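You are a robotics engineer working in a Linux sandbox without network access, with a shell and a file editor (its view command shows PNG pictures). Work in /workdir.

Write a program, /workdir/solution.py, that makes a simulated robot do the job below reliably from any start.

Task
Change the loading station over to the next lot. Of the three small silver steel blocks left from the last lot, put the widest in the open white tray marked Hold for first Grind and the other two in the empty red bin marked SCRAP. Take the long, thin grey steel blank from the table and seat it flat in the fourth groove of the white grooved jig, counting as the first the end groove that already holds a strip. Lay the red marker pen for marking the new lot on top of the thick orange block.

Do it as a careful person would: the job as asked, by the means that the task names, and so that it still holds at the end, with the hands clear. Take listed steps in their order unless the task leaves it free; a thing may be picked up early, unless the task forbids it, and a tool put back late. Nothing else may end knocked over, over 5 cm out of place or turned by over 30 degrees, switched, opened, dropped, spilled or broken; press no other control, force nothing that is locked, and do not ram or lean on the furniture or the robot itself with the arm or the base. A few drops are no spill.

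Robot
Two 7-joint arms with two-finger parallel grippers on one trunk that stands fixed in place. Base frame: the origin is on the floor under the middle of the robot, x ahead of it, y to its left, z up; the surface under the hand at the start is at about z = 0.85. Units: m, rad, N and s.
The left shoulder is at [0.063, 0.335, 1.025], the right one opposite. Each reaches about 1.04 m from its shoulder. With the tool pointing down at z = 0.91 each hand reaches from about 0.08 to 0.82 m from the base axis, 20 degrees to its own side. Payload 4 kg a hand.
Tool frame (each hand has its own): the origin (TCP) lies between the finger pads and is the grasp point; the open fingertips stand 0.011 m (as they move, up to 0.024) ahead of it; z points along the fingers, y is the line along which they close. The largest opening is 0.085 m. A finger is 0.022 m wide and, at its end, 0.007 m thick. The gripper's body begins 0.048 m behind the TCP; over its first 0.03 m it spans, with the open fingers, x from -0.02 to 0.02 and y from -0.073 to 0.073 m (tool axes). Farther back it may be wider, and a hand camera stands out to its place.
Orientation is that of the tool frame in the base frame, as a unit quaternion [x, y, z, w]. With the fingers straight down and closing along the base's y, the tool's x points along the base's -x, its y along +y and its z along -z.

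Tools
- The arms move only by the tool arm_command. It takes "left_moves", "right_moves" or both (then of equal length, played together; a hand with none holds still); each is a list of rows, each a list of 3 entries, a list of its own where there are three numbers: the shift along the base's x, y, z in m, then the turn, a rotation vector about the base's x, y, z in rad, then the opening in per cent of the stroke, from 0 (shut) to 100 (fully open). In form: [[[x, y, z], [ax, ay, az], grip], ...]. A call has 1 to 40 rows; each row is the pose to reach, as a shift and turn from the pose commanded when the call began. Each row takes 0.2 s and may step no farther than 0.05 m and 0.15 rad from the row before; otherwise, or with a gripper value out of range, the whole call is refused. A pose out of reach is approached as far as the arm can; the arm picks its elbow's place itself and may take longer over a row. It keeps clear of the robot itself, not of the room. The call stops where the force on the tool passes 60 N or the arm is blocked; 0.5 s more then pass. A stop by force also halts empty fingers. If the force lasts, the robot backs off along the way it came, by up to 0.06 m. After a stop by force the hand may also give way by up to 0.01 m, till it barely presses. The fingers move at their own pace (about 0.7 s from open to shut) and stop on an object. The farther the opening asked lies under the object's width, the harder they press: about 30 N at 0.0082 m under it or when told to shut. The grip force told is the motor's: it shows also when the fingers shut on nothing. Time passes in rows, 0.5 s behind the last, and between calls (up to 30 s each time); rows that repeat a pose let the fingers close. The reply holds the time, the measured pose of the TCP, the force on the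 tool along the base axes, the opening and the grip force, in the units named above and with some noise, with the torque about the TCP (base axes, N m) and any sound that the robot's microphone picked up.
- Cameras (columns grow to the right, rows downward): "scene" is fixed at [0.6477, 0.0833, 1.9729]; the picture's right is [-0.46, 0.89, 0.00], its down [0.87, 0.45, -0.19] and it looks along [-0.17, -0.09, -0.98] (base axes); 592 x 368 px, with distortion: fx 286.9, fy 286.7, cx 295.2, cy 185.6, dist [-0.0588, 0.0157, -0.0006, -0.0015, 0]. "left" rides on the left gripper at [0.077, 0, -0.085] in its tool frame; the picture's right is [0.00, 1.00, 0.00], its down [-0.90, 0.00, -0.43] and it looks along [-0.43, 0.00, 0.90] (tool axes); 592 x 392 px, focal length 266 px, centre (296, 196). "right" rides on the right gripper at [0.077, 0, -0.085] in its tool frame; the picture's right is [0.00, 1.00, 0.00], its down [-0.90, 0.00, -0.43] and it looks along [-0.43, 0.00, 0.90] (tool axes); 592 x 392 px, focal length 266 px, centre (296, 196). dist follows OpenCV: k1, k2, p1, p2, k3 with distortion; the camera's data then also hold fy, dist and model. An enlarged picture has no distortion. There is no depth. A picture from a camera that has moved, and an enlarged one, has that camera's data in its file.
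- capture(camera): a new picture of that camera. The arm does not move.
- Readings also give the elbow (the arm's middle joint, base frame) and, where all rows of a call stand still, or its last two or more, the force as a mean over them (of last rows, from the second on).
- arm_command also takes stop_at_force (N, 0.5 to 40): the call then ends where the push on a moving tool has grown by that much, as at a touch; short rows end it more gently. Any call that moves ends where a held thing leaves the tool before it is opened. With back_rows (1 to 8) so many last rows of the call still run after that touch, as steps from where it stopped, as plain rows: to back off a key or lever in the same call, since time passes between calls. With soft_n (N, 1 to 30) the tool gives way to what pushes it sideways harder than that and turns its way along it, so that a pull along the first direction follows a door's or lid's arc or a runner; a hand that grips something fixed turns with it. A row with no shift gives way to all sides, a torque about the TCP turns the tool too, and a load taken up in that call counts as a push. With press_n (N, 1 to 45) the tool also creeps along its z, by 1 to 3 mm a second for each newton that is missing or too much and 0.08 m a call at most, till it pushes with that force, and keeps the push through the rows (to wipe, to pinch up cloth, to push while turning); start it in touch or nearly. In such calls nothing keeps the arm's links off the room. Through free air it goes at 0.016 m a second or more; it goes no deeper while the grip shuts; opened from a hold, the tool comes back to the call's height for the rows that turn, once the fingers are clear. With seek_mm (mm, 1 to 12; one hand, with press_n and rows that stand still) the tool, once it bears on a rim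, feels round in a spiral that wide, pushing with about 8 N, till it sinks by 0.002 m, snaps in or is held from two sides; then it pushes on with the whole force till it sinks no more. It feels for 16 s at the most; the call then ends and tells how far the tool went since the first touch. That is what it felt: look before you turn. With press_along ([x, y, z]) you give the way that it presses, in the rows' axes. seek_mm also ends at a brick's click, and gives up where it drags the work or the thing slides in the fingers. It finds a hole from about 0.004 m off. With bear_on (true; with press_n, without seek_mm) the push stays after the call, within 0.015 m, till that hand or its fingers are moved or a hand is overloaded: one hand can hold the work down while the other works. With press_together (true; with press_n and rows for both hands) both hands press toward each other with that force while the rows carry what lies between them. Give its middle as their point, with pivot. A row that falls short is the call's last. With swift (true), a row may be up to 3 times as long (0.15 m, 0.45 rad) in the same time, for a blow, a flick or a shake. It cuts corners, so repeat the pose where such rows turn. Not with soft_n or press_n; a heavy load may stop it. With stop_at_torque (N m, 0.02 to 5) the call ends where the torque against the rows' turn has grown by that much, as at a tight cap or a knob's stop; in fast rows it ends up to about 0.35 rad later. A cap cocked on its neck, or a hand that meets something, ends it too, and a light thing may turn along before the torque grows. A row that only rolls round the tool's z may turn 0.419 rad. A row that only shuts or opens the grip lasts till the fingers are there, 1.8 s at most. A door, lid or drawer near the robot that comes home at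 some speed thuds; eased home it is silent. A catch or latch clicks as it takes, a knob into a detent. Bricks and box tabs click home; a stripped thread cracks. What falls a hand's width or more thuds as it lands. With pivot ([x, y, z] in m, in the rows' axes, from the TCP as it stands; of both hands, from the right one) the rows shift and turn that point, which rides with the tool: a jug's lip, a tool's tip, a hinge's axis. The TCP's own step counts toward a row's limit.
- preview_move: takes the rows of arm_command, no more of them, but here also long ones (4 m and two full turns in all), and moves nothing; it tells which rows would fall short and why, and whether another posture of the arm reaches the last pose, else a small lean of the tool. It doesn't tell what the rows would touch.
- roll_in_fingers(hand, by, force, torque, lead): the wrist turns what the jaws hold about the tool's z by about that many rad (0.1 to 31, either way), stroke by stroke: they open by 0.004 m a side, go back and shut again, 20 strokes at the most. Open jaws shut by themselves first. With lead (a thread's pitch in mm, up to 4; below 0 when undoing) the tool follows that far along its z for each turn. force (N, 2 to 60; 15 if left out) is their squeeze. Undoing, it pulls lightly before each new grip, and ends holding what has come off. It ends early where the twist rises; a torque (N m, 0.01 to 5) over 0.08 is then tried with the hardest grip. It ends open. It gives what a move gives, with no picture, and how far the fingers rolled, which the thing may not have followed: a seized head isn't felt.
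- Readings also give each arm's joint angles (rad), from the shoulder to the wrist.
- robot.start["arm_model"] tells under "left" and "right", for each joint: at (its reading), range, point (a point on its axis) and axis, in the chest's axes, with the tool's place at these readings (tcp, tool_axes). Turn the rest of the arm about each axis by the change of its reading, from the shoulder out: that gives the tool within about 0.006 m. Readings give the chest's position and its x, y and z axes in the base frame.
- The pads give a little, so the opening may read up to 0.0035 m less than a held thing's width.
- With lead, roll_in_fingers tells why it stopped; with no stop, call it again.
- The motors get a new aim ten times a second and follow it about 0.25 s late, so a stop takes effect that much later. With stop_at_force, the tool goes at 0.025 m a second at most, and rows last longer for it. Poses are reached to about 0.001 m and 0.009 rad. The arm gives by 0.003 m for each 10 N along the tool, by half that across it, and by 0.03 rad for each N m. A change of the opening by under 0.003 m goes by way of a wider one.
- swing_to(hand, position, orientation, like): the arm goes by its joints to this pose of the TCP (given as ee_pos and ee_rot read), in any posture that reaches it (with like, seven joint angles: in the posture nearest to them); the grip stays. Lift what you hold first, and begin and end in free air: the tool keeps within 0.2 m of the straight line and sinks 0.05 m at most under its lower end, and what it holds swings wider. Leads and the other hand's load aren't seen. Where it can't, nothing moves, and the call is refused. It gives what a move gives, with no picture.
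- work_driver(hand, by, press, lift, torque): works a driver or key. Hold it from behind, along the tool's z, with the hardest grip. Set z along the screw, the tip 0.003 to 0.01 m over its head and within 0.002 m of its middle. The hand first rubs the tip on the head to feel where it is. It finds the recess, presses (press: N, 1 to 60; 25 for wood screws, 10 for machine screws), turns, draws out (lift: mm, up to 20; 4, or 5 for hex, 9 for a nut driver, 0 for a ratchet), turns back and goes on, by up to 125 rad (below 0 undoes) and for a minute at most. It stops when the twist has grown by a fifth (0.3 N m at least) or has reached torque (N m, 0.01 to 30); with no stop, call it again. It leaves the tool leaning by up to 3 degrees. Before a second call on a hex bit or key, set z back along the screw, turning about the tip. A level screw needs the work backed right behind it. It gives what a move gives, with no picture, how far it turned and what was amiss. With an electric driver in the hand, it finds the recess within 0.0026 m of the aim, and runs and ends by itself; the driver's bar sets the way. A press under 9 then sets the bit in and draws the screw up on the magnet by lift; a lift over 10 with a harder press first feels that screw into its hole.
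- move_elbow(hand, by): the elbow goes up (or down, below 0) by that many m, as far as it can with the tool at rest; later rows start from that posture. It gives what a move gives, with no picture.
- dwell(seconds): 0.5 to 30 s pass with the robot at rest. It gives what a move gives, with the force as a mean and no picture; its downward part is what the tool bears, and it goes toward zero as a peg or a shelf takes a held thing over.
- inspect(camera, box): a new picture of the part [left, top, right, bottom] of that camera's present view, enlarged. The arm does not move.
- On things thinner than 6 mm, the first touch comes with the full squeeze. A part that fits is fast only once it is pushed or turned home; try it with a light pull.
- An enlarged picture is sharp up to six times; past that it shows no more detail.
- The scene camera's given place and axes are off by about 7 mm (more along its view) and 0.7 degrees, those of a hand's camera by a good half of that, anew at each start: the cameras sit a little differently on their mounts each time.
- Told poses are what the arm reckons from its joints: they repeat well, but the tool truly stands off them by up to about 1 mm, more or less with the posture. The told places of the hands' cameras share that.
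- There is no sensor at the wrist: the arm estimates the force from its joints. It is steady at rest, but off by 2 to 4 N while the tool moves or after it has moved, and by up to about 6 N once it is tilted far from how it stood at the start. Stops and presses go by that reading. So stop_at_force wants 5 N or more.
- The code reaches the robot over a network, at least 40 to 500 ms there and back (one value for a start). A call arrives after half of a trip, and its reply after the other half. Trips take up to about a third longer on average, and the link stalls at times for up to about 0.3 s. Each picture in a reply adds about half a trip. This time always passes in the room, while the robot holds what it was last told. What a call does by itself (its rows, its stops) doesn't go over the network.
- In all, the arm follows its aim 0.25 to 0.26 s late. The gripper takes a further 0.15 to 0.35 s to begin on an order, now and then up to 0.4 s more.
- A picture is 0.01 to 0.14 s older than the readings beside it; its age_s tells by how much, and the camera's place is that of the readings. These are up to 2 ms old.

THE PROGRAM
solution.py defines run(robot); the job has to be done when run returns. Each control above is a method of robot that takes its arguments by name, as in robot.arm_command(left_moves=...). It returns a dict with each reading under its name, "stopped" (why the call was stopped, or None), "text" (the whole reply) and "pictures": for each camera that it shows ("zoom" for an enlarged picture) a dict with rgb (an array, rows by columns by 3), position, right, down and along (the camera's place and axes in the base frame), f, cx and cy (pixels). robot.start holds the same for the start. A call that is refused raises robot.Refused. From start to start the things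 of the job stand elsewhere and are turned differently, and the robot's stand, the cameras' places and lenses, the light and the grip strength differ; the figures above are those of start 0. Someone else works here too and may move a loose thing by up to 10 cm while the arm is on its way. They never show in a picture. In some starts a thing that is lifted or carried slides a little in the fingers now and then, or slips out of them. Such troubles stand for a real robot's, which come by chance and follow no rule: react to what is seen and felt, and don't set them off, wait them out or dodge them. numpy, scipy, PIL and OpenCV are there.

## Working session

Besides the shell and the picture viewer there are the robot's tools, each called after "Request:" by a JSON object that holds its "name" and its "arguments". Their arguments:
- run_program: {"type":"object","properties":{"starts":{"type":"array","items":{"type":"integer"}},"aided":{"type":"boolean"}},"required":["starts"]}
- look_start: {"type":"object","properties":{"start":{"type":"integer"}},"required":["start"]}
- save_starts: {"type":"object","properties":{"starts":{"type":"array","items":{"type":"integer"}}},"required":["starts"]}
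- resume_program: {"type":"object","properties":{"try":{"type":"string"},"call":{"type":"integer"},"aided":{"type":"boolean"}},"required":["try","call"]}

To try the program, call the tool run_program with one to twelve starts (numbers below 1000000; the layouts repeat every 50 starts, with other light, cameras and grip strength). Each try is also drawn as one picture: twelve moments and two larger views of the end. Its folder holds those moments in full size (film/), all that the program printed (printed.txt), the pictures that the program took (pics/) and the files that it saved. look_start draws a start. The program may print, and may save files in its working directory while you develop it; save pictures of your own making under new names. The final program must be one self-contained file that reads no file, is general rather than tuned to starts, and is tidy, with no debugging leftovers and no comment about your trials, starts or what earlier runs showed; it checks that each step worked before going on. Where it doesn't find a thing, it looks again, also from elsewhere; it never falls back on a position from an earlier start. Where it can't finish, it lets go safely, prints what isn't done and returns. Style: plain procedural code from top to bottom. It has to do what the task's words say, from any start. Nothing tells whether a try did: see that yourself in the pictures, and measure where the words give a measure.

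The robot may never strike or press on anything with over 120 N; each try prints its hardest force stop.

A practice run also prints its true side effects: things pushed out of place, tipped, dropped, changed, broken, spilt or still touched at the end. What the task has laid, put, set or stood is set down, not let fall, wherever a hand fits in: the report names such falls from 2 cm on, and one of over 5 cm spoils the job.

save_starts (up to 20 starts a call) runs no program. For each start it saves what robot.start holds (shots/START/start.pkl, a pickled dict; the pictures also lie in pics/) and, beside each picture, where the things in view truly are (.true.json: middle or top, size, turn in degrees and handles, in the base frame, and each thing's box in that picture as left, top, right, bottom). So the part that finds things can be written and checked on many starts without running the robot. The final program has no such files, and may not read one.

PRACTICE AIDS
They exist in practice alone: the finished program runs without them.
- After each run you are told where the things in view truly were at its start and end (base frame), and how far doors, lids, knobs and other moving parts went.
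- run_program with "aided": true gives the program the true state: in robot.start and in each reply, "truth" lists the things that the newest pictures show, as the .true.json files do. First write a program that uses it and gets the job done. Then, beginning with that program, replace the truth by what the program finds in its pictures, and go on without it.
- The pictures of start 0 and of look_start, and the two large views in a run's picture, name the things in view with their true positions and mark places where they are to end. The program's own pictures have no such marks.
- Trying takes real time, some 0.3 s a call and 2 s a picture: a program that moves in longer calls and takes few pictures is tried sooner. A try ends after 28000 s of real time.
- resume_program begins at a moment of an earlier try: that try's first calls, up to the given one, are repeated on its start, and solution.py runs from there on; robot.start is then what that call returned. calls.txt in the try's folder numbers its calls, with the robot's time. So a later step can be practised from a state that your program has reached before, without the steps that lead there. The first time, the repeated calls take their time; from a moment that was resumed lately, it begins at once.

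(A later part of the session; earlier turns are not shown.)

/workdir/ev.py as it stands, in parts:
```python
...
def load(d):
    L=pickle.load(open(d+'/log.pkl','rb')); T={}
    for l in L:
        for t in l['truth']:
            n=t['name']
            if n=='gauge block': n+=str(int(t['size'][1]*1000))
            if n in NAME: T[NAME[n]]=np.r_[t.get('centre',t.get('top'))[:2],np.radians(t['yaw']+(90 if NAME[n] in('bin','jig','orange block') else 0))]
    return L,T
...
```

```bash
cd /workdir && cat p_shapes.py p_vision.py p_fit.py
```

```text
"""Changes the loading station over to the next lot. Units: m, rad, N."""
import cv2
import numpy as np
from scipy.ndimage import gaussian_filter1d
from scipy.optimize import least_squares
from scipy.spatial.transform import Rotation

TABLE = 0.85
PITCH = 0.0355          # from groove to groove


# ---------------------------------------------------------------- what the things look like
# Each thing has its own frame: x along it, z up from what it stands on. The jig's frame lies in
# the middle of the fourth groove from the closed end of the cross channel, with y toward that end.

def mirrored(layer, x, y, length, breadth):
    """A part of a shape together with its mirror images."""
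    return [(layer, a, b, length, breadth) for a in {x, -x} for b in {y, -y}]


def loop(length, width, z, corner=0.001):
    """The four edges of a level rectangle, anticlockwise, without its corners."""
    x, y = length / 2, width / 2
    return [((-x + corner, -y, z), (x - corner, -y, z)), ((x, -y + corner, z), (x, y - corner, z)),
            ((x - corner, y, z), (-x + corner, y, z)), ((-x, y - corner, z), (-x, -y + corner, z))]


def steel_bar(length, width, height, step):
    return {"size": (length, width, height), "cell": 0.001, "step": step, "period": 180, "apart": 0.012,
            "parts": mirrored("side", length / 4, width / 2, length / 2 - 0.004, 0)
            + mirrored("end", length / 2, 0, 0, width - 0.003)
            + mirrored("calm", 0, width / 2 + 0.009, length, 0.004)
            + [("plain", 0, 0, length, width + 0.012)],
            "edges": loop(length, width, height), "reach": (0.002, 0.001, 0.0007)}


def groove_edges():
    """The upper edges of the jig's grooves and cross channel, with the brighter top on their left."""
    edges = []
    for y in PITCH * np.arange(-4, 4):
        for near, far in ((0.016, 0.085), (-0.085, -0.016)):
            edges += [((far, y - 0.0075), (near, y - 0.0075)), ((near, y + 0.0075), (far, y + 0.0075))]
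        edges += [((0.0888, y + 0.005), (0.0888, y - 0.005)), ((-0.0888, y - 0.005), (-0.0888, y + 0.005))]
        if -4.5 * PITCH < y - PITCH < 0.5 * PITCH:
            edges += [((0.0115, y - 0.011), (0.0115, y - 0.025)), ((-0.0115, y - 0.025), (-0.0115, y - 0.011))]
    return [((*a, 0.056), (*b, 0.056)) for a, b in edges]


SHAPES = {
    "block 20": steel_bar(0.035, 0.020, 0.009, 6),
    "block 10": steel_bar(0.035, 0.010, 0.009, 6),
    "block 5": steel_bar(0.035, 0.005, 0.009, 6),
    "blank": steel_bar(0.172, 0.012, 0.002, 1.5),
    "marker": {
        "size": (0.135, 0.018, 0.018), "cell": 0.002, "step": 3, "period": 360, "apart": 0.03,
        "parts": [("red", 0.034, 0, 0.016, 0.008), ("red", 0.055, 0, 0.016, 0.008),
                  ("warm", -0.064, 0, 0.004, 0.008), ("plain", -0.048, 0, 0.02, 0.008),
                  ("plain", 0.004, 0, 0.02, 0.008), ("end", 0.0675, 0, 0, 0.008),
                  ("side", 0.045, 0.009, 0.036, 0), ("side", 0.045, -0.009, 0.036, 0)],
        "edges": loop(0.135, 0.018, 0.009, 0.004), "reach": (0.005, 0.003, 0.002)},
    "orange block": {
        "size": (0.198, 0.079, 0.05), "cell": 0.003, "step": 3, "period": 180, "apart": 0.05,
        "parts": mirrored("orange", 0.05, 0.02, 0.09, 0.034)
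        + mirrored("side", 0.05, 0.0395, 0.09, 0) + mirrored("end", 0.099, 0, 0, 0.07),
        "corners": [(x, y, z) for x in (-0.099, 0.099) for y in (-0.0395, 0.0395) for z in (0, 0.05)],
        "layer": "warm", "sign": 1, "reach": (0.02, 0.008, 0.003)},
    "bin": {
        "size": (0.302, 0.102, 0.115), "cell": 0.004, "step": 4, "period": 360, "apart": 0.05,
        "parts": [("red", x, y, 0.075, 0.04) for x in (-0.06, 0.02, 0.105) for y in (-0.025, 0.025)]
        + [("side", x, y, 0.11, 0) for x in (-0.035, 0.085) for y in (-0.05, 0.05)],
        "corners": [(x, y, z) for y in (-0.051, 0.051)
                    for x, z in ((0.151, 0), (0.151, 0.115), (-0.098, 0.115), (-0.151, 0.062), (-0.13, 0))],
        "layer": "red", "sign": 1, "reach": (0.04, 0.025, 0.01, 0.004)},
    "tray": {
        "size": (0.26, 0.174, 0.052), "cell": 0.0025, "step": 2, "period": 180, "apart": 0.05,
        "parts": mirrored("side rim", 0.06, 0.0848, 0.11, 0) + mirrored("end rim", 0.1275, 0.04, 0, 0.07)
        + mirrored("plain", 0.06, 0, 0.11, 0.15) + [("calm", 0, 0, 0.16, 0.08)],
        "edges": loop(0.26, 0.174, 0.052, 0.012) + [(b, a) for a, b in loop(0.251, 0.165, 0.052, 0.008)],
        "sign": 1, "reach": (0.006, 0.003, 0.002)},
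    "jig": {
        "size": (0.198, 0.345, 0.056), "cell": 0.0025, "step": 2, "period": 360, "apart": 0.02,
        "parts": [("warm", 0, y, 0.016, 0.03) for y in (-0.145, -0.1, -0.03, 0.04)]
        + [("plain", 0, y, 0.016, 0.015) for y in (0.075, 0.09)] + mirrored("plain", 0.05, 0, 0.06, 0.24)
        + [("side", x, k * PITCH + y, 0.06, 0) for x in (-0.05, 0.05) for k, y in ((-3, -0.0075), (2, 0.0075))],
        "edges": groove_edges(), "sign": 1, "reach": (0.006, 0.003, 0.0015, 0.001)},
}
BLOCKS = ("block 20", "block 10", "block 5")


# ---------------------------------------------------------------- pictures

def unit(vectors):
    return vectors / np.linalg.norm(vectors, axis=-1, keepdims=True)


def place(pose, points):
    """Points of a thing's own frame in the base frame; pose is (x, y, yaw)."""
    c, s = np.cos(pose[2]), np.sin(pose[2])
    return np.asarray(points, float) @ [[c, s, 0], [-s, c, 0], [0, 0, 1]] + [pose[0], pose[1], 0]


def local(pose, points):
    """Where points of the base frame lie in a thing's own frame (x and y)."""
    c, s = np.cos(pose[2]), np.sin(pose[2])
    return (np.asarray(points, float)[..., :2] - pose[:2]) @ [[c, -s], [s, c]]


def mounted(view, mount):
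    """The view with its told place corrected by a shift and a turn in the camera's axes."""
    position, axes = view["told"]
    return {**view, "position": position + axes @ mount[:3],
            "axes": axes @ Rotation.from_rotvec(mount[3:]).as_matrix()}


def make_view(picture, mount):
    axes = np.column_stack([picture["right"], picture["down"], picture["along"]])
    rgb = picture["rgb"].astype(np.float32)
    return mounted({"rgb": rgb, "grey": np.log(rgb @ np.float32([0.2, 0.5, 0.3]) + 20),
                    "told": (np.array(picture["position"]), Rotation.from_matrix(axes).as_matrix()),
                    "f": picture["f"], "centre": np.array([picture["cx"], picture["cy"]])}, mount)


def project(view, points):
    rays = (np.asarray(points, float) - view["position"]) @ view["axes"]
    return view["centre"] + view["f"] * rays[..., :2] / np.maximum(rays[..., 2:], 1e-3)


def in_view(view, pixels, border=0):
    height, width = view["grey"].shape
    return (pixels > border).all(-1) & (pixels < [width - border, height - border]).all(-1)


def sample(image, pixels):
    flat = (pixels - 0.5).astype(np.float32).reshape(len(pixels), -1, 2)
    values = cv2.remap(image, flat, None, cv2.INTER_LINEAR, borderMode=cv2.BORDER_REPLICATE)
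    return values.reshape(pixels.shape[:-1] + image.shape[2:])


def ramp(values, low, high):
    return np.clip((values - low) / (high - low), 0, 1)


def colours(rgb):
    """How well each pixel fits the colours that the things are told apart by."""
    r, g, b = np.moveaxis(cv2.GaussianBlur(rgb, (0, 0), 0.8), -1, 0)
    top = np.maximum(np.maximum(r, g), b) + 5
    saturation = 1 - (np.minimum(np.minimum(r, g), b) + 5) / top
    redness, yellowness = (r - g) / top, (g - b) / top
    return {"plain": ramp(saturation, 0.36, 0.24) * ramp(top, 45, 80),
            "warm": ramp(redness, 0.2, 0.35),
            "red": ramp(redness, 0.35, 0.5) * ramp(yellowness, 0.085, 0.045),
            "orange": ramp(redness, 0.3, 0.45) * ramp(yellowness, 0.03, 0.07) * ramp(top, 110, 150)}


def search(view, shapes, centre, half, z, hidden, yaws):
    """Matches shapes of one kind to the picture, seen from above at height z.

    A shape's parts are rectangles, each of which should show an edge or a colour.
    Gives the best separate matches round the centre as (score, name, pose)."""
    kind = SHAPES[shapes[0]]
    cell, margin = kind["cell"], max(kind["size"]) / 2 + 0.02
    corner = np.asarray(centre[:2]) - half - margin
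    xs, ys = (corner[i] + np.arange(0, 2 * (half[i] + margin), cell / 2) for i in (0, 1))
    pixels = project(view, np.stack(np.broadcast_arrays(xs[None], ys[:, None], z), -1))
    free = np.ones(view["grey"].shape, np.uint8)
    for corners in hidden:
        cv2.fillConvexPoly(free, cv2.convexHull(np.int32(project(view, corners).clip(-2e4, 2e4))), 0)
    seen = in_view(view, pixels, 1) & (sample(free, pixels) > 0)
    if seen.sum() * cell ** 2 / 4 < kind["size"][0] * kind["size"][1] / 2:
        return []
    left, top, width, height = cv2.boundingRect(seen.astype(np.uint8))
    crop = np.s_[top:top + height // 2 * 2, left:left + width // 2 * 2]
    corner = np.array([xs[left], ys[top]]) + cell / 4
    size = np.array([width // 2, height // 2])
    rgb, grey, seen = (cv2.resize(image, size, interpolation=cv2.INTER_AREA) for image in (
        sample(view["rgb"], pixels[crop]), sample(view["grey"], pixels[crop]), np.float32(seen[crop])))
    sharp = cv2.GaussianBlur(grey, (0, 0), 0.6) - cv2.GaussianBlur(grey, (0, 0), 2.5)
    slope = np.hypot(*np.gradient(sharp))
    noise = 0.004 + 0.8 * np.quantile(slope[seen > 0.9], 0.35)
    maps = {**colours(rgb), "calm": 1 / (1 + (cv2.blur(slope, (3, 3)) / (2.5 * noise)) ** 2)}
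    needed = {part[0] for name in shapes for part in SHAPES[name]["parts"]}
    maps = {name: maps[name] * seen for name in needed & set(maps)}

    found = []
    for yaw in np.radians(np.arange(0, kind["period"], kind["step"])) if yaws is None else yaws:
        turn = np.array([[np.cos(yaw), -np.sin(yaw)], [np.sin(yaw), np.cos(yaw)]])
        extent = np.int32(abs(turn.T) @ size)
        warp = np.c_[turn, size / 2 - turn @ extent / 2]
        turned = {name: cv2.warpAffine(image, warp, extent, flags=cv2.INTER_LINEAR | cv2.WARP_INVERSE_MAP)
                  for name, image in {**maps, "sharp": sharp, "seen": seen}.items()}
        for name, dx, dy, run, across in (("side", 0, 1, (9, 1), (3, 1)), ("end", 1, 0, (1, 5), (1, 3))):
            if name in needed:
                edge = cv2.blur(cv2.Sobel(turned["sharp"], -1, dx, dy, ksize=1, scale=0.5), run) ** 2
                askew = cv2.blur(cv2.Sobel(turned["sharp"], -1, dy, dx, ksize=1, scale=0.5) ** 2, run)
                edge /= cv2.dilate(edge, np.ones(across), iterations=3) + askew + (2 * noise) ** 2
                turned[name] = cv2.dilate(edge, np.ones(across)) * (turned["seen"] > 0.9)
            if name + " rim" in needed:
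                ridge = -cv2.blur(cv2.Sobel(turned["sharp"], -1, 2 * dx, 2 * dy, ksize=1), run)
                ridge = cv2.dilate(np.maximum(ridge, 0), np.ones(across)) * (turned["seen"] > 0.9)
                turned[name + " rim"] = ridge / (ridge + 2 * noise)
        pad = int(margin / cell) + 2
        logs = {}
        for name in shapes:
            total = np.zeros(extent[::-1], np.float32)
            for layer, u, v, length, breadth in SHAPES[name]["parts"]:
                window = (int(length / cell / 2) * 2 + 1, int(breadth / cell / 2) * 2 + 1)
                if (layer, window) not in logs:
                    mean = np.pad(cv2.blur(turned[layer], window), pad)
                    logs[layer, window] = np.log(np.maximum(mean, 0) + 0.03)
                column, row = pad + round(u / cell), pad + round(v / cell)
                total += logs[layer, window][row:row + extent[1], column:column + extent[0]]
            total /= len(SHAPES[name]["parts"])
            rows, columns = np.nonzero((total == cv2.dilate(total, np.ones((9, 9)))) & (total > np.log(0.3)))
            for row, column in zip(rows, columns):
                at = corner + cell * (warp @ [column, row, 1])
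                if (abs(at - centre[:2]) <= half).all():
                    found.append((float(np.exp(total[row, column])), name, np.r_[at, yaw]))
    return best_apart(found, kind["apart"])


def best_apart(matches, apart):
    kept = []
    for match in sorted(matches, key=lambda match: -match[0]):
        if all(np.linalg.norm(match[2][:2] - other[2][:2]) > apart for other in kept):
            kept.append(match)
        if len(kept) == 25:
            break
    return kept


def outline(view, name, pose, base):
    """Points on a thing's edges in its own frame, each with a second point just ahead of it."""
    shape = SHAPES[name]
    if "corners" in shape:
        corners = np.array(shape["corners"])
        pixels = project(view, place(pose, corners) + [0, 0, base])
        hull = corners[cv2.convexHull(np.float32(pixels), clockwise=True, returnPoints=False)[:, 0]]
        edges = zip(hull, np.roll(hull, -1, axis=0))
    else:
        edges = np.array(shape["edges"])
    points, ahead = [], []
    for start, end in edges:
        length = np.linalg.norm(end - start)
        count = int(np.clip(length / 0.004, 4, 30))
        points.append(start + (end - start) * (np.arange(count)[:, None] + 0.5) / count + [0, 0, base])
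        ahead.append(points[-1] + (end - start) * 0.001 / length)
    return np.vstack(points), np.vstack(ahead)


def trace(view, name, pose, base, reach):
    """Looks for the thing's edges within reach of where the pose puts them."""
    shape = SHAPES[name]
    image = colours(view["rgb"])[shape["layer"]] if "layer" in shape else view["grey"]
    points, ahead = outline(view, name, pose, base)
    pixels = project(view, place(pose, points))
    along = unit(project(view, place(pose, ahead)) - pixels)
    normal = along[:, ::-1] * [1, -1]
    scale = view["f"] / np.maximum((place(pose, points) - view["position"]) @ view["axes"][:, 2], 0.05)
    span = max(reach * np.median(scale), 1.5)
    offsets = np.arange(-np.ceil(span) - 3, np.ceil(span) + 3.1, 0.25)
    profiles = sample(image, pixels[:, None, None] + normal[:, None, None] * offsets[:, None, None]
                      + along[:, None, None] * np.arange(-3, 4)[:, None]).mean(2)
    slopes = 4 * gaussian_filter1d(profiles, 3, axis=1, order=1)
    slopes = slopes * shape["sign"] if "sign" in shape else abs(slopes)
    peaks = (slopes >= np.roll(slopes, 1, 1)) & (slopes > np.roll(slopes, -1, 1)) & (abs(offsets) <= span)
    best = (slopes * peaks * np.exp(-(offsets / span) ** 2)).argmax(1).clip(1, len(offsets) - 2)
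    rows = np.arange(len(best))
    before, peak, after = (slopes[rows, best + k] for k in (-1, 0, 1))
    offset = offsets[best] + 0.125 * (before - after) / np.minimum(before - 2 * peak + after, -1e-9)
    shown = in_view(view, pixels, 4)
    strong = peak > (0.05 if "layer" in shape else 0.012)
    found = shown & peaks[rows, best] & strong
    return {"points": points[found], "pixels": (pixels + normal * offset[:, None])[found],
            "normal": normal[found], "scale": scale[found], "shown": shown.sum(), "count": len(shown)}


def misfit(view, pose, edges):
    """How far each traced edge point lies from the model's edge."""
    shift = project(view, place(pose, edges["points"])) - edges["pixels"]
    return (shift * edges["normal"]).sum(1) / edges["scale"]


def fit(view, name, pose, base=TABLE):
    """Moves the pose till the model's edges lie on the picture's. Also gives the share that does."""
    for reach in SHAPES[name]["reach"]:
        edges, start = trace(view, name, pose, base, reach), pose
        if len(edges["points"]) < 8:
            return pose, 0.0
        pose = least_squares(lambda p: np.r_[misfit(view, p, edges), (p - start) * [0.05, 0.05, 0.002]] / reach,
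                             start, loss="cauchy", f_scale=0.3, x_scale=[0.001, 0.001, 0.01], max_nfev=20).x
    close = abs(misfit(view, pose, edges)) < np.maximum(reach / 2, 0.6 / edges["scale"])
    return pose, close.sum() / max(edges["shown"], 0.8 * edges["count"])


def detect(view, names, centre, half, base=TABLE, hidden=(), yaws=None, tries=5):
    """The best matches for things of one kind near the centre, as (score, name, pose)."""
    shape = SHAPES[names[0]]
    height = shape["edges"][0][0][2] if "edges" in shape else shape["size"][2]
    matches = []
    for score, name, pose in search(view, names, centre, np.array(half), base + height, hidden, yaws)[:tries]:
        for flip in (0, np.pi) if name == "bin" else (0,):
            fitted, share = fit(view, name, pose + [0, 0, flip], base)
            matches.append((share if "corners" in shape else np.sqrt(share * score), name, fitted))
    return best_apart(matches, shape["apart"])


def calibrate(views, jig, jig_known):
    """The true place of a hand's camera on its mount, and the jig's pose, from pictures of the jig."""
    mount, poses = np.zeros(6), [fit(view, "jig", start)[0] for view, start in zip(views, jig)]
    return mount, poses
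```

```bash
cd /workdir && cat lib0.py ex.py ev.py cal.py vis0.py mont.py show.py
```

```text
import numpy as np, pickle, time, cv2
from scipy.spatial.transform import Rotation as Rot
DOWN=Rot.from_quat([0,1,0,0])
S={}
def say(*a): print(*a,file=open('say.txt','a'))
def ori(yaw,tilt=0,side=0): return Rot.from_euler('z',yaw,degrees=True)*DOWN*Rot.from_euler('y',tilt,degrees=True)*Rot.from_euler('x',side,degrees=True)
def init(robot):
    S.update(robot=robot,r=robot.start,ang={'left':np.zeros(3),'right':np.zeros(3)},grip={'left':100,'right':100},log=[])
def rows(h,p,ang,grip,n=None,step=0.045):
    p0=np.array(S['r'][h+'_ee_pos']); R0=Rot.from_quat(S['r'][h+'_ee_rot']); a0=S['ang'][h]; ang=np.array(ang,float)
    if n is None: return max(1,int(np.ceil(max(np.linalg.norm(p-p0)/step,np.abs(ang-a0).sum()/7.8))))
    return [[list((p-p0)*k/n),list((ori(*(a0+(ang-a0)*k/n))*R0.inv()).as_rotvec()),grip] for k in range(1,n+1)]
def go(goals,step=0.045,hold=0,**kw):
    G={h:(np.array(g[0],float),np.array(list(g[1])+[0]*(3-len(g[1])),float),g[2]) for h,g in goals.items()}
    n=max(rows(h,*g,step=step) for h,g in G.items())
    if n+hold>40:
        go({h:((g[0]+S['r'][h+'_ee_pos'])/2,(g[1]+S['ang'][h])/2,g[2]) for h,g in G.items()},step,**kw)
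        return go(goals,step,hold,**kw)
    a={h+'_moves':rows(h,*g,n=n) for h,g in G.items()}
    for v in a.values(): v+= [v[-1]]*hold
    r=S['robot'].arm_command(**a,**kw); S['r']=r
    for h,g in G.items():
        a=(DOWN.inv()*Rot.from_quat(r[h+'_ee_rot'])).as_euler('ZYX',degrees=True); a[0]*=-1
        mid=(S['ang'][h][0]+g[1][0])/2
        a[0]=(a[0]-mid+180)%360-180+mid
        S['ang'][h]=a; S['grip'][h]=g[2]
        e=np.array(r[h+'_ee_pos'])-g[0]; er=(Rot.from_quat(r[h+'_ee_rot'])*ori(*g[1]).inv()).as_rotvec()
        say(h,np.round(g[0],4),g[1],g[2],'err',np.round(e*1000,1),np.round(np.degrees(er),2),'F',r[h+'_contact_force'],'gap',r[h+'_finger_gap'],r[h+'_gripper_force'],'j',r[h+'_joint angles'],r['stopped'] or '')
    return r
def mv(h,p,ang,grip,**kw): return go({h:(p,ang,grip)},**kw)
def pic(name,cam,box=None):
    r=S['robot'].capture(camera=cam) if box is None else S['robot'].inspect(camera=cam,box=[float(b) for b in box])
    p=r['pictures'][cam if box is None else 'zoom']
    S['log'].append(dict(name=name,cam=cam,pic=p,state={k:v for k,v in S['r'].items() if k not in('pictures','truth')},truth=r.get('truth')))
    return p
def save(): pickle.dump(S['log'],open('log.pkl','wb'))
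def truth(r):
    T={}
    for t in r['truth']:
        n=t['name']
        if n=='gauge block': n+=str(int(t['size'][1]*1000))
        T[n]=t
    return T
def project(pic,P):
    d=np.asarray(P,float)-pic['position']
    z=d@pic['along']; x=d@pic['right']/z; y=d@pic['down']/z
    return np.stack([pic['cx']+pic['f']*x,pic['cy']+pic.get('fy',pic['f'])*y],-1)
def boxfor(pic,pts):
    uv=project(pic,pts); H,W=pic['rgb'].shape[:2]
    a=np.clip(uv.min(0),0,[W-20,H-20]); b=np.clip(uv.max(0),a+20,[W,H])
    return [a[0],a[1],b[0],b[1]]
def sq(c,r,z=0.85): return [[c[0]+a*r,c[1]+b*r,z] for a in(-1,1) for b in (-1,1)]
def wrap(h,yaw):
    return -((-yaw+15)%180-15) if h=='right' else (yaw+15)%180-15
PARK={'left':((0.27,0.44,1.12),(35,),100),'right':((0.27,-0.46,1.12),(-35,),100)}
def run(robot):
    init(robot)
    T=truth(robot.start)
    S['log']+=[dict(name='start',cam=c,pic=p,truth=robot.start['truth']) for c,p in robot.start['pictures'].items()]
    j=np.array(T['fourth jig groove']['top'])
    def at(dx,dy,z): return (j[0]+dx,j[1]+dy,z)
    go({'right':(at(-0.12,-0.10,1.05),(0,),100),'left':(at(-0.12,0.30,1.05),(0,),100)})
    pic('V1','right');pic('V2','left')
    go({'right':(at(0,0,1.04),(0,),100),'left':(at(0.06,0.38,1.07),(0,),100)})
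    pic('cal0','right');pic('V3','left')
    mv('right',at(0,0,1.04),(-180,),100); pic('cal180','right')
    mv('right',at(0,0,1.04),(0,),100)
    go({'right':(at(0.13,-0.06,1.06),(0,-12),0),'left':(at(0.20,0.42,1.07),(0,-18),0)})
    pic('bin','right');pic('tray','left')
    go({'right':(at(0.0,-0.06,1.08),(0,),100),'left':(at(0.0,0.42,1.08),(0,),100)})
    go({'right':PARK['right'],'left':(at(-0.04,0.16,1.05),(0,),100)})
    pic('calL','left')
    go(PARK)
    p=robot.start['pictures']['scene']
    for c in ((-0.1,-0.12),(-0.1,0.25),(0.12,0.38),(0.12,-0.05)):
        pic('scenez','scene',boxfor(p,sq(j[:2]+c,0.17)))
    for h,names in (('right',['gauge block5','gauge block10','steel blank']),('left',['gauge block20','marker pen'])):
        for n in names:
            for l in S['log']: T.update(truth(l))
            t=T[n]; c=t.get('centre',t.get('top')); yaw=wrap(h,t['yaw']); z=0.98
            mv(h,(c[0],c[1],z),(yaw,),100)
            pic(n,h,[148,76,444,272] if 'gauge' in n else [118,36,474,272])
        mv(h,*PARK[h])
    save()
import glob,pickle,sys,time
exec(open('p_shapes.py').read()); exec(open('p_vision.py').read()); exec(open('p_fit.py').read())
NAME={'gauge block20':'block 20','gauge block10':'block 10','gauge block5':'block 5','steel blank':'blank','marker pen':'marker','stop block':'orange block','scrap bin':'bin','parts tray':'tray','fourth jig groove':'jig'}
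def load(d):
    L=pickle.load(open(d+'/log.pkl','rb')); T={}
    for l in L:
        for t in l['truth']:
            n=t['name']
            if n=='gauge block': n+=str(int(t['size'][1]*1000))
            if n in NAME: T[NAME[n]]=np.r_[t.get('centre',t.get('top'))[:2],np.radians(t['yaw']+(90 if NAME[n] in('bin','jig','orange block') else 0))]
    return L,T
def one(a):
    d,kind,views=a; L,T=load(d); out=[]
    shapes=['block 20','block 10','block 5'] if kind=='block' else [kind]
    z=TABLE+SHAPES[shapes[0]]['size'][2]*(0.6 if kind=='marker' else 1)
    for l in L:
        if l['name'] not in views or (l['name']=='start' and l['cam']=='scene' and kind!='jig'): continue
        v=make_view(l['pic'],np.zeros(6)); t0=time.time()
        c,h=T['jig'][:2]+[0.02,0.17],np.array([0.26,0.43])
        if kind in('bin','tray'): c,h=T['jig'][:2]+[0.15,0.2],np.array([0.3,0.43])
        M=detect(v,shapes,c,h); s=''; tol=0.03 if l['cam']=='scene' else 0.02
        for n in shapes:
            if not in_view(v,project(v,np.r_[T[n][:2],z]),15): continue
            m=[m for m in M if np.linalg.norm(m[2][:2]-T[n][:2])<tol]
            per=SHAPES[n]['period'] if kind!='block' else 180
            s+=f" {n[6:] if kind=='block' else ''}:"+(f"{m[0][0]:.2f}"+('' if m[0][1]==n else '('+m[0][1][6:]+')')+('' if abs((np.degrees(m[0][2][2]-T[n][2])+per/2)%per-per/2)<9 else 'Y')+f'/{np.linalg.norm(m[0][2][:2]-T[n][:2])*1000:.0f}' if m else '----')
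        F=[m for m in M if all(np.linalg.norm(m[2][:2]-T[n][:2])>tol for n in shapes)]
        if F: s+=f" F{F[0][0]:.2f}"+(f"@{np.round((F[0][2][:2]-T['jig'][:2])*100).astype(int)}" if F[0][0]>0.55 else '')
        out.append(f"{l['name'][:6]}{s}")
    return d.split('start')[1]+' '+' | '.join(out)+f' {time.time()-t0:.1f}s'
if __name__=='__main__':
    from multiprocessing import Pool
    cv2.setNumThreads(1)
    with Pool(2) as p:
        for r in p.imap(one,[(d,sys.argv[1],sys.argv[2].split(',')) for d in sorted(glob.glob('runs/008*'))]): print(r)
from vis0 import *; import pickle; from mont import mont
L=pickle.load(open('runs/007_start12/log.pkl','rb'))
def model(g):
    pitch,w,l,cw,co,z=g
    S=[]
    for k in range(8):
        y=(3-k)*pitch   # groove 4 at origin
        for a,b in ((0.016,0.085),(-0.085,-0.016)):
            S+= [((a,y-w/2),(b,y-w/2),14,0),((b,y+w/2),(a,y+w/2),14,0)]
        S+=[((l/2,y-0.005),(l/2,y+0.005),4,1),((-l/2,y+0.005),(-l/2,y-0.005),4,1)]
        if 2<=k<7:
            S+=[((co+cw/2,y-0.025),(co+cw/2,y-0.011),5,2),((co-cw/2,y-0.011),(co-cw/2,y-0.025),5,2)]
    P=[];Q=[];K=[]
    for a,b,n,kind in S:
        a=np.array(a+(z,));b=np.array(b+(z,)); t=np.linspace(0,1,n)[:,None]
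        P.append(a+(b-a)*t);Q.append(a+(b-a)*(t+0.01));K+=[kind]*n
    return np.vstack(P),np.vstack(Q),np.array(K)
def solve(idx,free=True,verbose=True):
    V=[mkview(L[i]['pic']) for i in idx]
    g0=np.array([0.0355,0.015,0.178,0.023,0,0.906])
    x=np.r_[np.zeros(6),0.436,-0.1365,0,g0]
    for reach in (0.008,0.004,0.002,0.001,0.001):
        P,Q,K=model(x[9:]); obs=[]
        for v in V:
            w=remount(v,x[:6]); im=np.log(v['rgb'][...,1].astype(np.float32)+20)
            uv,n,st=trace(w,im,put(x[6:9],P),put(x[6:9],Q),reach*v['f']/0.22,SG)
            obs.append((uv,n,(st>0.012)*0.22/v['f']*1000))
        def res(x,pr=True):
            P=put(x[6:9],model(x[9:])[0])
            r=[((proj(remount(v,x[:6]),P)-uv)*n).sum(1)*w for v,(uv,n,w) in zip(V,obs)]
            if not pr: return r
            return np.concatenate(r+[x[:3]/0.004*0.1,x[3:6]/0.007*0.1,(x[9:]-g0)*np.array([1,1,1,1,1,0])*(10 if free and reach<0.003 else 1e5),[(x[14]-0.906)*1e5]])
        x=least_squares(res,x,loss='cauchy',f_scale=reach*200,x_scale=0.001).x
    r=res(x,False)
    print(idx,'mount',np.round(x[:3]*1000,2),np.round(np.degrees(x[3:6]),3),'jig',np.round(x[6:8]*1000,2),np.round(np.degrees(x[8]),3),'geo',np.round(x[9:]*1000,2))
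    if verbose: print('   mad',[round(float(np.median(abs(a[a!=0]))),3) for a in r],[int((a!=0).sum()) for a in r])
    return x
SG=1
if __name__=='__main__':
  for SG in (1,-1): solve([1,7])
import numpy as np, cv2
from scipy.ndimage import gaussian_filter1d
from scipy.optimize import least_squares
from scipy.spatial.transform import Rotation as Rot
def mkview(p,mount=np.zeros(6)):
    axes=np.column_stack([p['right'],p['down'],p['along']]); axes=Rot.from_matrix(axes).as_matrix()
    return dict(rgb=p['rgb'],told=(np.array(p['position']),axes),pos=p['position']+axes@mount[:3],axes=axes@Rot.from_rotvec(mount[3:]).as_matrix(),f=p['f'],c=np.array([p['cx'],p['cy']]))
def remount(v,m):
    pos,axes=v['told']; return {**v,'pos':pos+axes@m[:3],'axes':axes@Rot.from_rotvec(m[3:]).as_matrix()}
def proj(v,P):
    d=(np.asarray(P)-v['pos'])@v['axes']; return v['c']+v['f']*d[...,:2]/d[...,2:]
def back(v,uv,z):
    uv=np.asarray(uv,float); d=np.concatenate([(uv-v['c'])/v['f'],np.ones(uv.shape[:-1]+(1,))],-1)@v['axes'].T
    return v['pos']+d*((z-v['pos'][2])/d[...,2:])
def put(pose,P):
    c,s=np.cos(pose[2]),np.sin(pose[2]); return np.asarray(P)@np.array([[c,s,0],[-s,c,0],[0,0,1]])+[pose[0],pose[1],0]
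def sample(im,uv):
    uv=(uv-0.5).astype(np.float32); sh=uv.shape[:-1]; uv=uv.reshape(sh[0],-1,2)
    return cv2.remap(im,uv[...,0],uv[...,1],cv2.INTER_LINEAR,borderMode=cv2.BORDER_REPLICATE).reshape(sh+im.shape[2:])
def trace(v,im,P,Q,reach,sign):
    uv=proj(v,P); t=proj(v,Q)-uv; t/=np.linalg.norm(t,axis=1,keepdims=True); n=t[:,::-1]*[1,-1]
    s=np.arange(-reach-3,reach+3.01,0.25); k=np.arange(-3,4)
    prof=sample(im,uv[:,None,None]+n[:,None,None]*s[None,:,None,None]+t[:,None,None]*k[None,None,:,None]).mean(2)
    g=gaussian_filter1d(prof,3,axis=1,order=1)*4
    g=g*sign if sign else abs(g)
    i=g[:,12:-12].argmax(1)+12; r=np.arange(len(i))
    a,b,c=g[r,i-1],g[r,i],g[r,i+1]
    off=s[i]+0.25*np.clip(0.5*(a-c)/np.minimum(a-2*b+c,-1e-9),-1,1)
    H,W=im.shape[:2]
    ok=(b>=a)&(b>=c)&(uv>4).all(1)&(uv<[W-4,H-4]).all(1)
    return uv+n*off[:,None],n,b*ok
import sys,cv2,numpy as np
def mont(files,out,cols=2,scale=1.0,labels=None):
    ims=[cv2.imread(f) if isinstance(f,str) else f for f in files]
    ims=[cv2.resize(i,None,fx=scale,fy=scale,interpolation=cv2.INTER_AREA if scale<1 else cv2.INTER_CUBIC) for i in ims]
    h=max(i.shape[0] for i in ims); w=max(i.shape[1] for i in ims)
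    rows=(len(ims)+cols-1)//cols
    M=np.zeros((rows*h,cols*w,3),np.uint8)
    for k,i in enumerate(ims):
        if i.ndim==2: i=cv2.cvtColor(i,cv2.COLOR_GRAY2BGR)
        r,c=divmod(k,cols); M[r*h:r*h+i.shape[0],c*w:c*w+i.shape[1]]=i
        l=labels[k] if labels else (files[k].split('/')[-1][:-4] if isinstance(files[k],str) else str(k))
        cv2.putText(M,l,(c*w+3,r*h+13),0,0.45,(0,255,255),1)
    cv2.imwrite(out,M)
if __name__=='__main__':
    mont(sys.argv[4:],sys.argv[1],int(sys.argv[2]),float(sys.argv[3]))
import sys,pickle,glob
from mont import mont
L=pickle.load(open(glob.glob('runs/'+sys.argv[1]+'*/log.pkl')[0],'rb'))
a,b=int(sys.argv[2]),int(sys.argv[3])
mont([l['pic']['rgb'][...,::-1].copy() for l in L[a:b]],'pics/a.png',3,float(sys.argv[4]) if len(sys.argv)>4 else 1,[f"{a+i} {l['name']}" for i,l in enumerate(L[a:b])])
print(len(L))
```

View /workdir/start0/pics/000_scene.png

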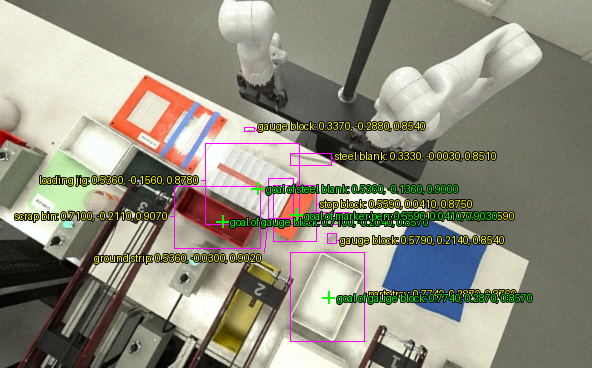

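```bash
cd /workdir && python show.py 008_start5 0 12 0.8; ls runs; cat shots/0/pics/*scene.true.json | head -c 2500
```

```text
20
002_start0
003_start0
004_start0
005_start0
005_start3
005_start9
006_start3
007_start12
008_start1
008_start10
008_start13
008_start14
008_start17
008_start2
008_start5
008_start6
008_start7
008_start9
{"time_s": 0.0, "things": [{"name": "gauge block", "centre": [0.344, -0.169, 0.854], "size": [0.035, 0.005, 0.009], "yaw": 114.0, "tilt": 0, "foot_top_z": [0.85, 0.859]}, {"name": "scrap bin", "centre": [0.71, -0.211, 0.907], "size": [0.103, 0.302, 0.115], "yaw": 0.0, "tilt": 0, "foot_top_z": [0.85, 0.965], "box": [174, 186, 260, 248]}, {"name": "gauge block", "centre": [0.337, -0.288, 0.854], "size": [0.035, 0.01, 0.009], "yaw": 126.0, "tilt": 0, "foot_top_z": [0.85, 0.859], "box": [244, 127, 254, 131]}, {"name": "gauge block", "centre": [0.579, 0.214, 0.854], "size": [0.035, 0.02, 0.009], "yaw": -21.0, "tilt": 0, "foot_top_z": [0.85, 0.859], "box": [327, 233, 336, 243]}, {"name": "parts tray", "centre": [0.774, 0.287, 0.876], "size": [0.258, 0.172, 0.052], "yaw": -179.0, "tilt": 0, "foot_top_z": [0.85, 0.902], "box": [290, 252, 364, 341]}, {"name": "steel blank", "centre": [0.333, -0.003, 0.851], "size": [0.172, 0.012, 0.002], "yaw": -76.0, "tilt": 0, "foot_top_z": [0.85, 0.852], "box": [290, 153, 331, 165]}, {"name": "fourth jig groove", "top": [0.536, -0.136, 0.9], "size": [0.015, 0.178], "yaw": -90.0}, {"name": "marker pen", "centre": [0.51, 0.174, 0.859], "size": [0.135, 0.02, 0.018], "yaw": -73.0, "tilt": 0, "foot_top_z": [0.85, 0.868], "box": [313, 212, 348, 224]}, {"name": "stop block", "centre": [0.559, 0.041, 0.875], "size": [0.08, 0.2, 0.05], "yaw": -90.0, "tilt": 0, "foot_top_z": [0.85, 0.9], "box": [273, 185, 316, 241]}, {"name":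 "loading jig", "centre": [0.536, -0.156, 0.878], "size": [0.305, 0.198, 0.056], "yaw": -90.0, "tilt": 0, "foot_top_z": [0.85, 0.906], "box": [205, 143, 299, 224]}, {"name": "ground strip", "centre": [0.536, -0.03, 0.902], "size": [0.172, 0.012, 0.002], "yaw": 0.0, "tilt": 0, "foot_top_z": [0.901, 0.903], "box": [268, 178, 293, 218]}]}
```

View /workdir/pics/a.png

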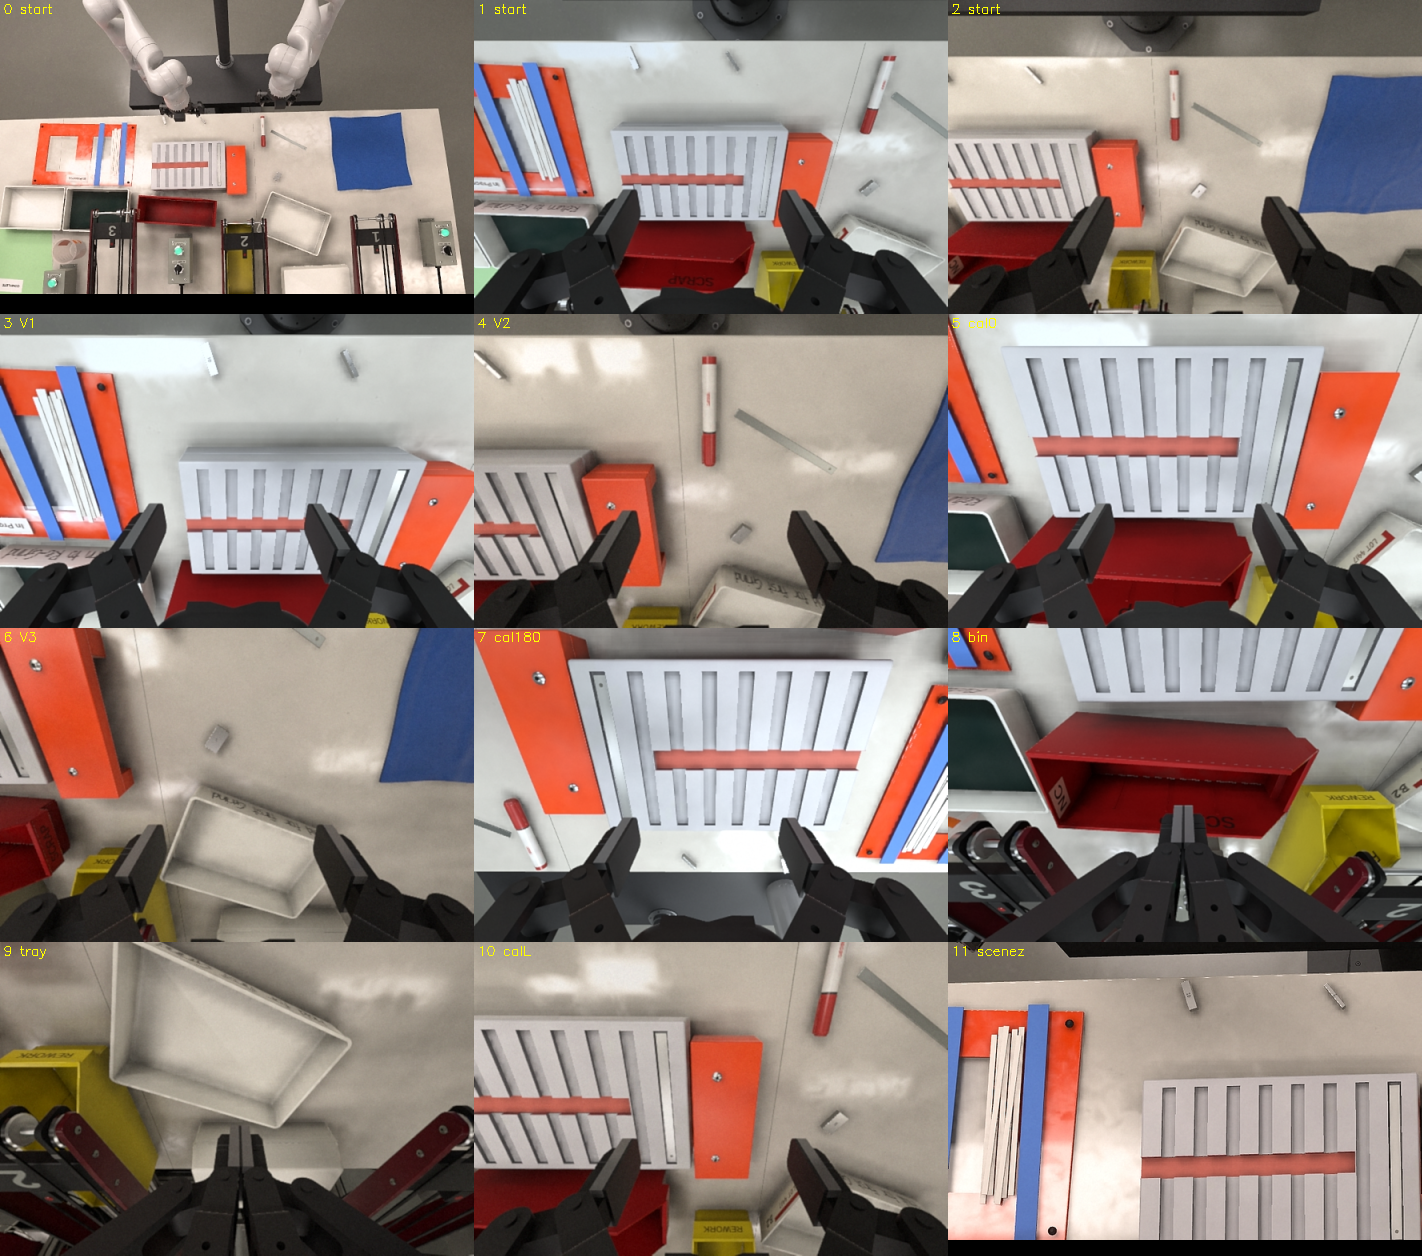

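```bash
cd /workdir && cat > t1.py <<'E'
import json,glob,numpy as np
for s in range(20):
    T={}
    for f in glob.glob(f'shots/{s}/pics/*.true.json'):
        for t in json.load(open(f))['things']:
            n=t['name']
            if n=='gauge block': n+=str(int(t['size'][1]*1000))
            T[n]=t
    def d(n,sg):
        if n not in T: return '  - '
        c=T[n].get('centre',T[n].get('top')); return f"{np.hypot(c[0]-.063,c[1]-sg*.335):.2f}"
    j=np.array(T['fourth jig groove']['top'])
    def rel(n): return tuple(np.round((np.array(T[n]['centre'])-j)[:2]*100).astype(int).tolist()+[int(T[n]['yaw'])]) if n in T else None
    print(s,'R: b5',d('gauge block5',-1),'b10',d('gauge block10',-1),'blank',d('steel blank',-1),'| L: jig',d('fourth jig groove',1),'b20',d('gauge block20',1),'tray',d('parts tray',1),'mk',d('marker pen',1),'or',d('stop block',1),rel('stop block'),rel('scrap bin'),rel('parts tray'))
E
python t1.py; cat runs/008_start5/calls.txt | head -8; python - <<'E'
import pickle
L=pickle.load(open('/workdir/runs/008_start5/log.pkl','rb'))
print(L[5]['state'])
E
```

```text
0 R: b5 0.33 b10 0.28 blank 0.43 | L: jig 0.67 b20 0.53 tray 0.71 mk 0.48 or 0.58 (2, 18, -90) (17, -7, 0) (24, 42, -179)
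1 R: b5 0.36 b10 0.32 blank 0.36 | L: jig 0.70 b20 0.60 tray 0.77 mk 0.50 or 0.60 (2, 18, -90) (17, -8, 0) (29, 42, -90)
2 R: b5 0.31 b10 0.28 blank 0.44 | L: jig 0.70 b20 0.54 tray 0.77 mk 0.43 or 0.60 (4, 20, -92) (17, -8, 0) (29, 42, -90)
3 R: b5 0.30 b10 0.25 blank 0.45 | L: jig 0.53 b20 0.39 tray 0.61 mk 0.31 or 0.42 (2, 18, -90) (21, -5, -18) (29, 42, -90)
4 R: b5 0.37 b10 0.29 blank 0.44 | L: jig 0.63 b20 0.52 tray 0.71 mk 0.32 or 0.55 (6, 21, -99) (17, -7, 0) (29, 42, -90)
5 R: b5 0.32 b10 0.22 blank 0.68 | L: jig 0.63 b20 0.49 tray 0.67 mk 0.33 or 0.53 (2, 18, -90) (19, -6, 175) (25, 40, -113)
6 R: b5 0.29 b10 0.27 blank 0.39 | L: jig 0.67 b20 0.55 tray 0.71 mk 0.41 or 0.54 (5, 25, -92) (17, -8, 0) (28, 44, 103)
7 R: b5 0.30 b10 0.24 blank 0.57 | L: jig 0.71 b20 0.54 tray 0.73 mk 0.39 or 0.60 (2, 18, -90) (17, -8, 0) (29, 42, -90)
8 R: b5 0.34 b10 0.24 blank 0.58 | L: jig 0.67 b20 0.50 tray 0.72 mk 0.39 or 0.56 (2, 18, -90) (17, -8, 0) (29, 42, -90)
9 R: b5 0.31 b10 0.24 blank 0.43 | L: jig 0.67 b20 0.52 tray 0.72 mk 0.32 or 0.54 (5, 27, -55) (20, -9, 4) (29, 42, -90)
10 R: b5 0.25 b10 0.21 blank 0.56 | L: jig 0.60 b20 0.46 tray 0.66 mk 0.39 or 0.49 (2, 18, -90) (24, -10, 0) (29, 42, -90)
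11 R: b5 0.27 b10 0.25 blank 0.41 | L: jig 0.71 b20 0.54 tray 0.69 mk 0.42 or 0.60 (2, 18, -90) (17, -8, 0) (25, 40, 117)
12 R: b5 0.41 b10 0.25 blank 0.48 | L: jig 0.60 b20 0.49 tray 0.66 mk 0.28 or 0.49 (2, 18, -90) (17, -7, 0) (29, 42, -90)
13 R: b5 0.26 b10 0.21 blank 0.57 | L: jig 0.71 b20 0.52 tray 0.69 mk 0.45 or 0.60 (2, 18, -90) (17, -8, 0) (26, 42, 8)
14 R: b5 0.31 b10 0.29 blank 0.38 | L: jig 0.67 b20 0.55 tray 0.66 mk 0.40 or 0.56 (2, 18, -90) (20, -6, 168) (23, 42, -94)
15 R: b5 0.27 b10 0.24 blank 0.51 | L: jig 0.68 b20 0.52 tray 0.66 mk 0.28 or 0.56 (2, 18, -90) (17, -8, 0) (26, 39, -94)
16 R: b5 0.32 b10 0.24 blank 0.53 | L: jig 0.67 b20 0.55 tray 0.70 mk 0.38 or 0.56 (2, 18, -90) (17, -8, 0) (28, 43, -72)
17 R: b5 0.29 b10 0.21 blank 0.59 | L: jig 0.71 b20 0.57 tray 0.70 mk 0.50 or 0.60 (4, 20, 88) (20, -7, -174) (26, 43, -1)
18 R: b5 0.29 b10 0.25 blank 0.37 | L: jig 0.63 b20 0.50 tray 0.67 mk 0.33 or 0.53 (2, 18, -90) (17, -7, 0) (24, 39, 88)
19 R: b5 0.34 b10 0.26 blank 0.44 | L: jig 0.71 b20 0.59 tray 0.73 mk 0.42 or 0.60 (2, 18, -90) (17, -8, 0) (29, 42, -90)
1 1.4 s arm_command
2 1.5 s capture
3 1.6 s capture
4 3.5 s arm_command
5 3.5 s capture
6 3.7 s capture
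7 9.2 s arm_command
8 9.3 s capture
{'stopped': None, 'text': "clock: 3.5\nleft_ee_pos: [0.5458, 0.244, 1.0708]\nleft_ee_rot: [0.001, 1.0, -0.002, -0.001]\nleft_contact_force: [-2.7, 0.9, 1.3]\nleft_torque: [-0.14, -0.3, -0.1]\nleft_finger_gap: 0.0853\nleft_gripper_force: 0.0\nleft_joint angles: [0.208, 0.443, 0.063, 1.208, -0.03, 1.494, 2.993]\nleft_elbow: [0.2379, 0.2981, 1.405]\nright_ee_pos: [0.4866, -0.1351, 1.0398]\nright_ee_rot: [0.001, 1.0, -0.001, -0.001]\nright_contact_force: [0.9, -1.3, 0.0]\nright_torque: [0.23, 0.09, -0.02]\nright_finger_gap: 0.0853\nright_gripper_force: 0.1\nright_joint angles: [0.208, 0.419, -0.34, 1.372, 0.14, 1.375, 2.594]\nright_elbow: [0.227, -0.3012, 1.4099]\nleft joints allow a turn about the tool's z of: [0.175, -6.283]\nright joints allow a turn about the tool's z of: [6.283, -0.524]\nchest position: [-0.0002, -0.0002, 1.0246]\nchest axes: [[1.0, 0.0, 0.0001], [0.0, 1.0, 0.0], [-0.0001, 0.0, 1.0]]", 'clock': 3.5, 'left_ee_pos': [0.5458, 0.244, 1.0708], 'left_ee_rot': [0.001, 1.0, -0.002, -0.001], 'left_contact_force': [-2.7, 0.9, 1.3], 'left_torque': [-0.14, -0.3, -0.1], 'left_finger_gap': 0.0853, 'left_gripper_force': 0.0, 'left_joint angles': [0.208, 0.443, 0.063, 1.208, -0.03, 1.494, 2.993], 'left_elbow': [0.2379, 0.2981, 1.405], 'right_ee_pos': [0.4866, -0.1351, 1.0398], 'right_ee_rot': [0.001, 1.0, -0.001, -0.001], 'right_contact_force': [0.9, -1.3, 0.0], 'right_torque': [0.23, 0.09, -0.02], 'right_finger_gap': 0.0853, 'right_gripper_force': 0.1, 'right_joint angles': [0.208, 0.419, -0.34, 1.372, 0.14, 1.375, 2.594], 'right_elbow': [0.227, -0.3012, 1.4099], "left joints allow a turn about the tool's z of": [0.175, -6.283], "right joints allow a turn about the tool's z of": [6.283, -0.524], 'chest position': [-0.0002, -0.0002,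 1.0246], 'chest axes': [[1.0, 0.0, 0.0001], [0.0, 1.0, 0.0], [-0.0001, 0.0, 1.0]]}
```

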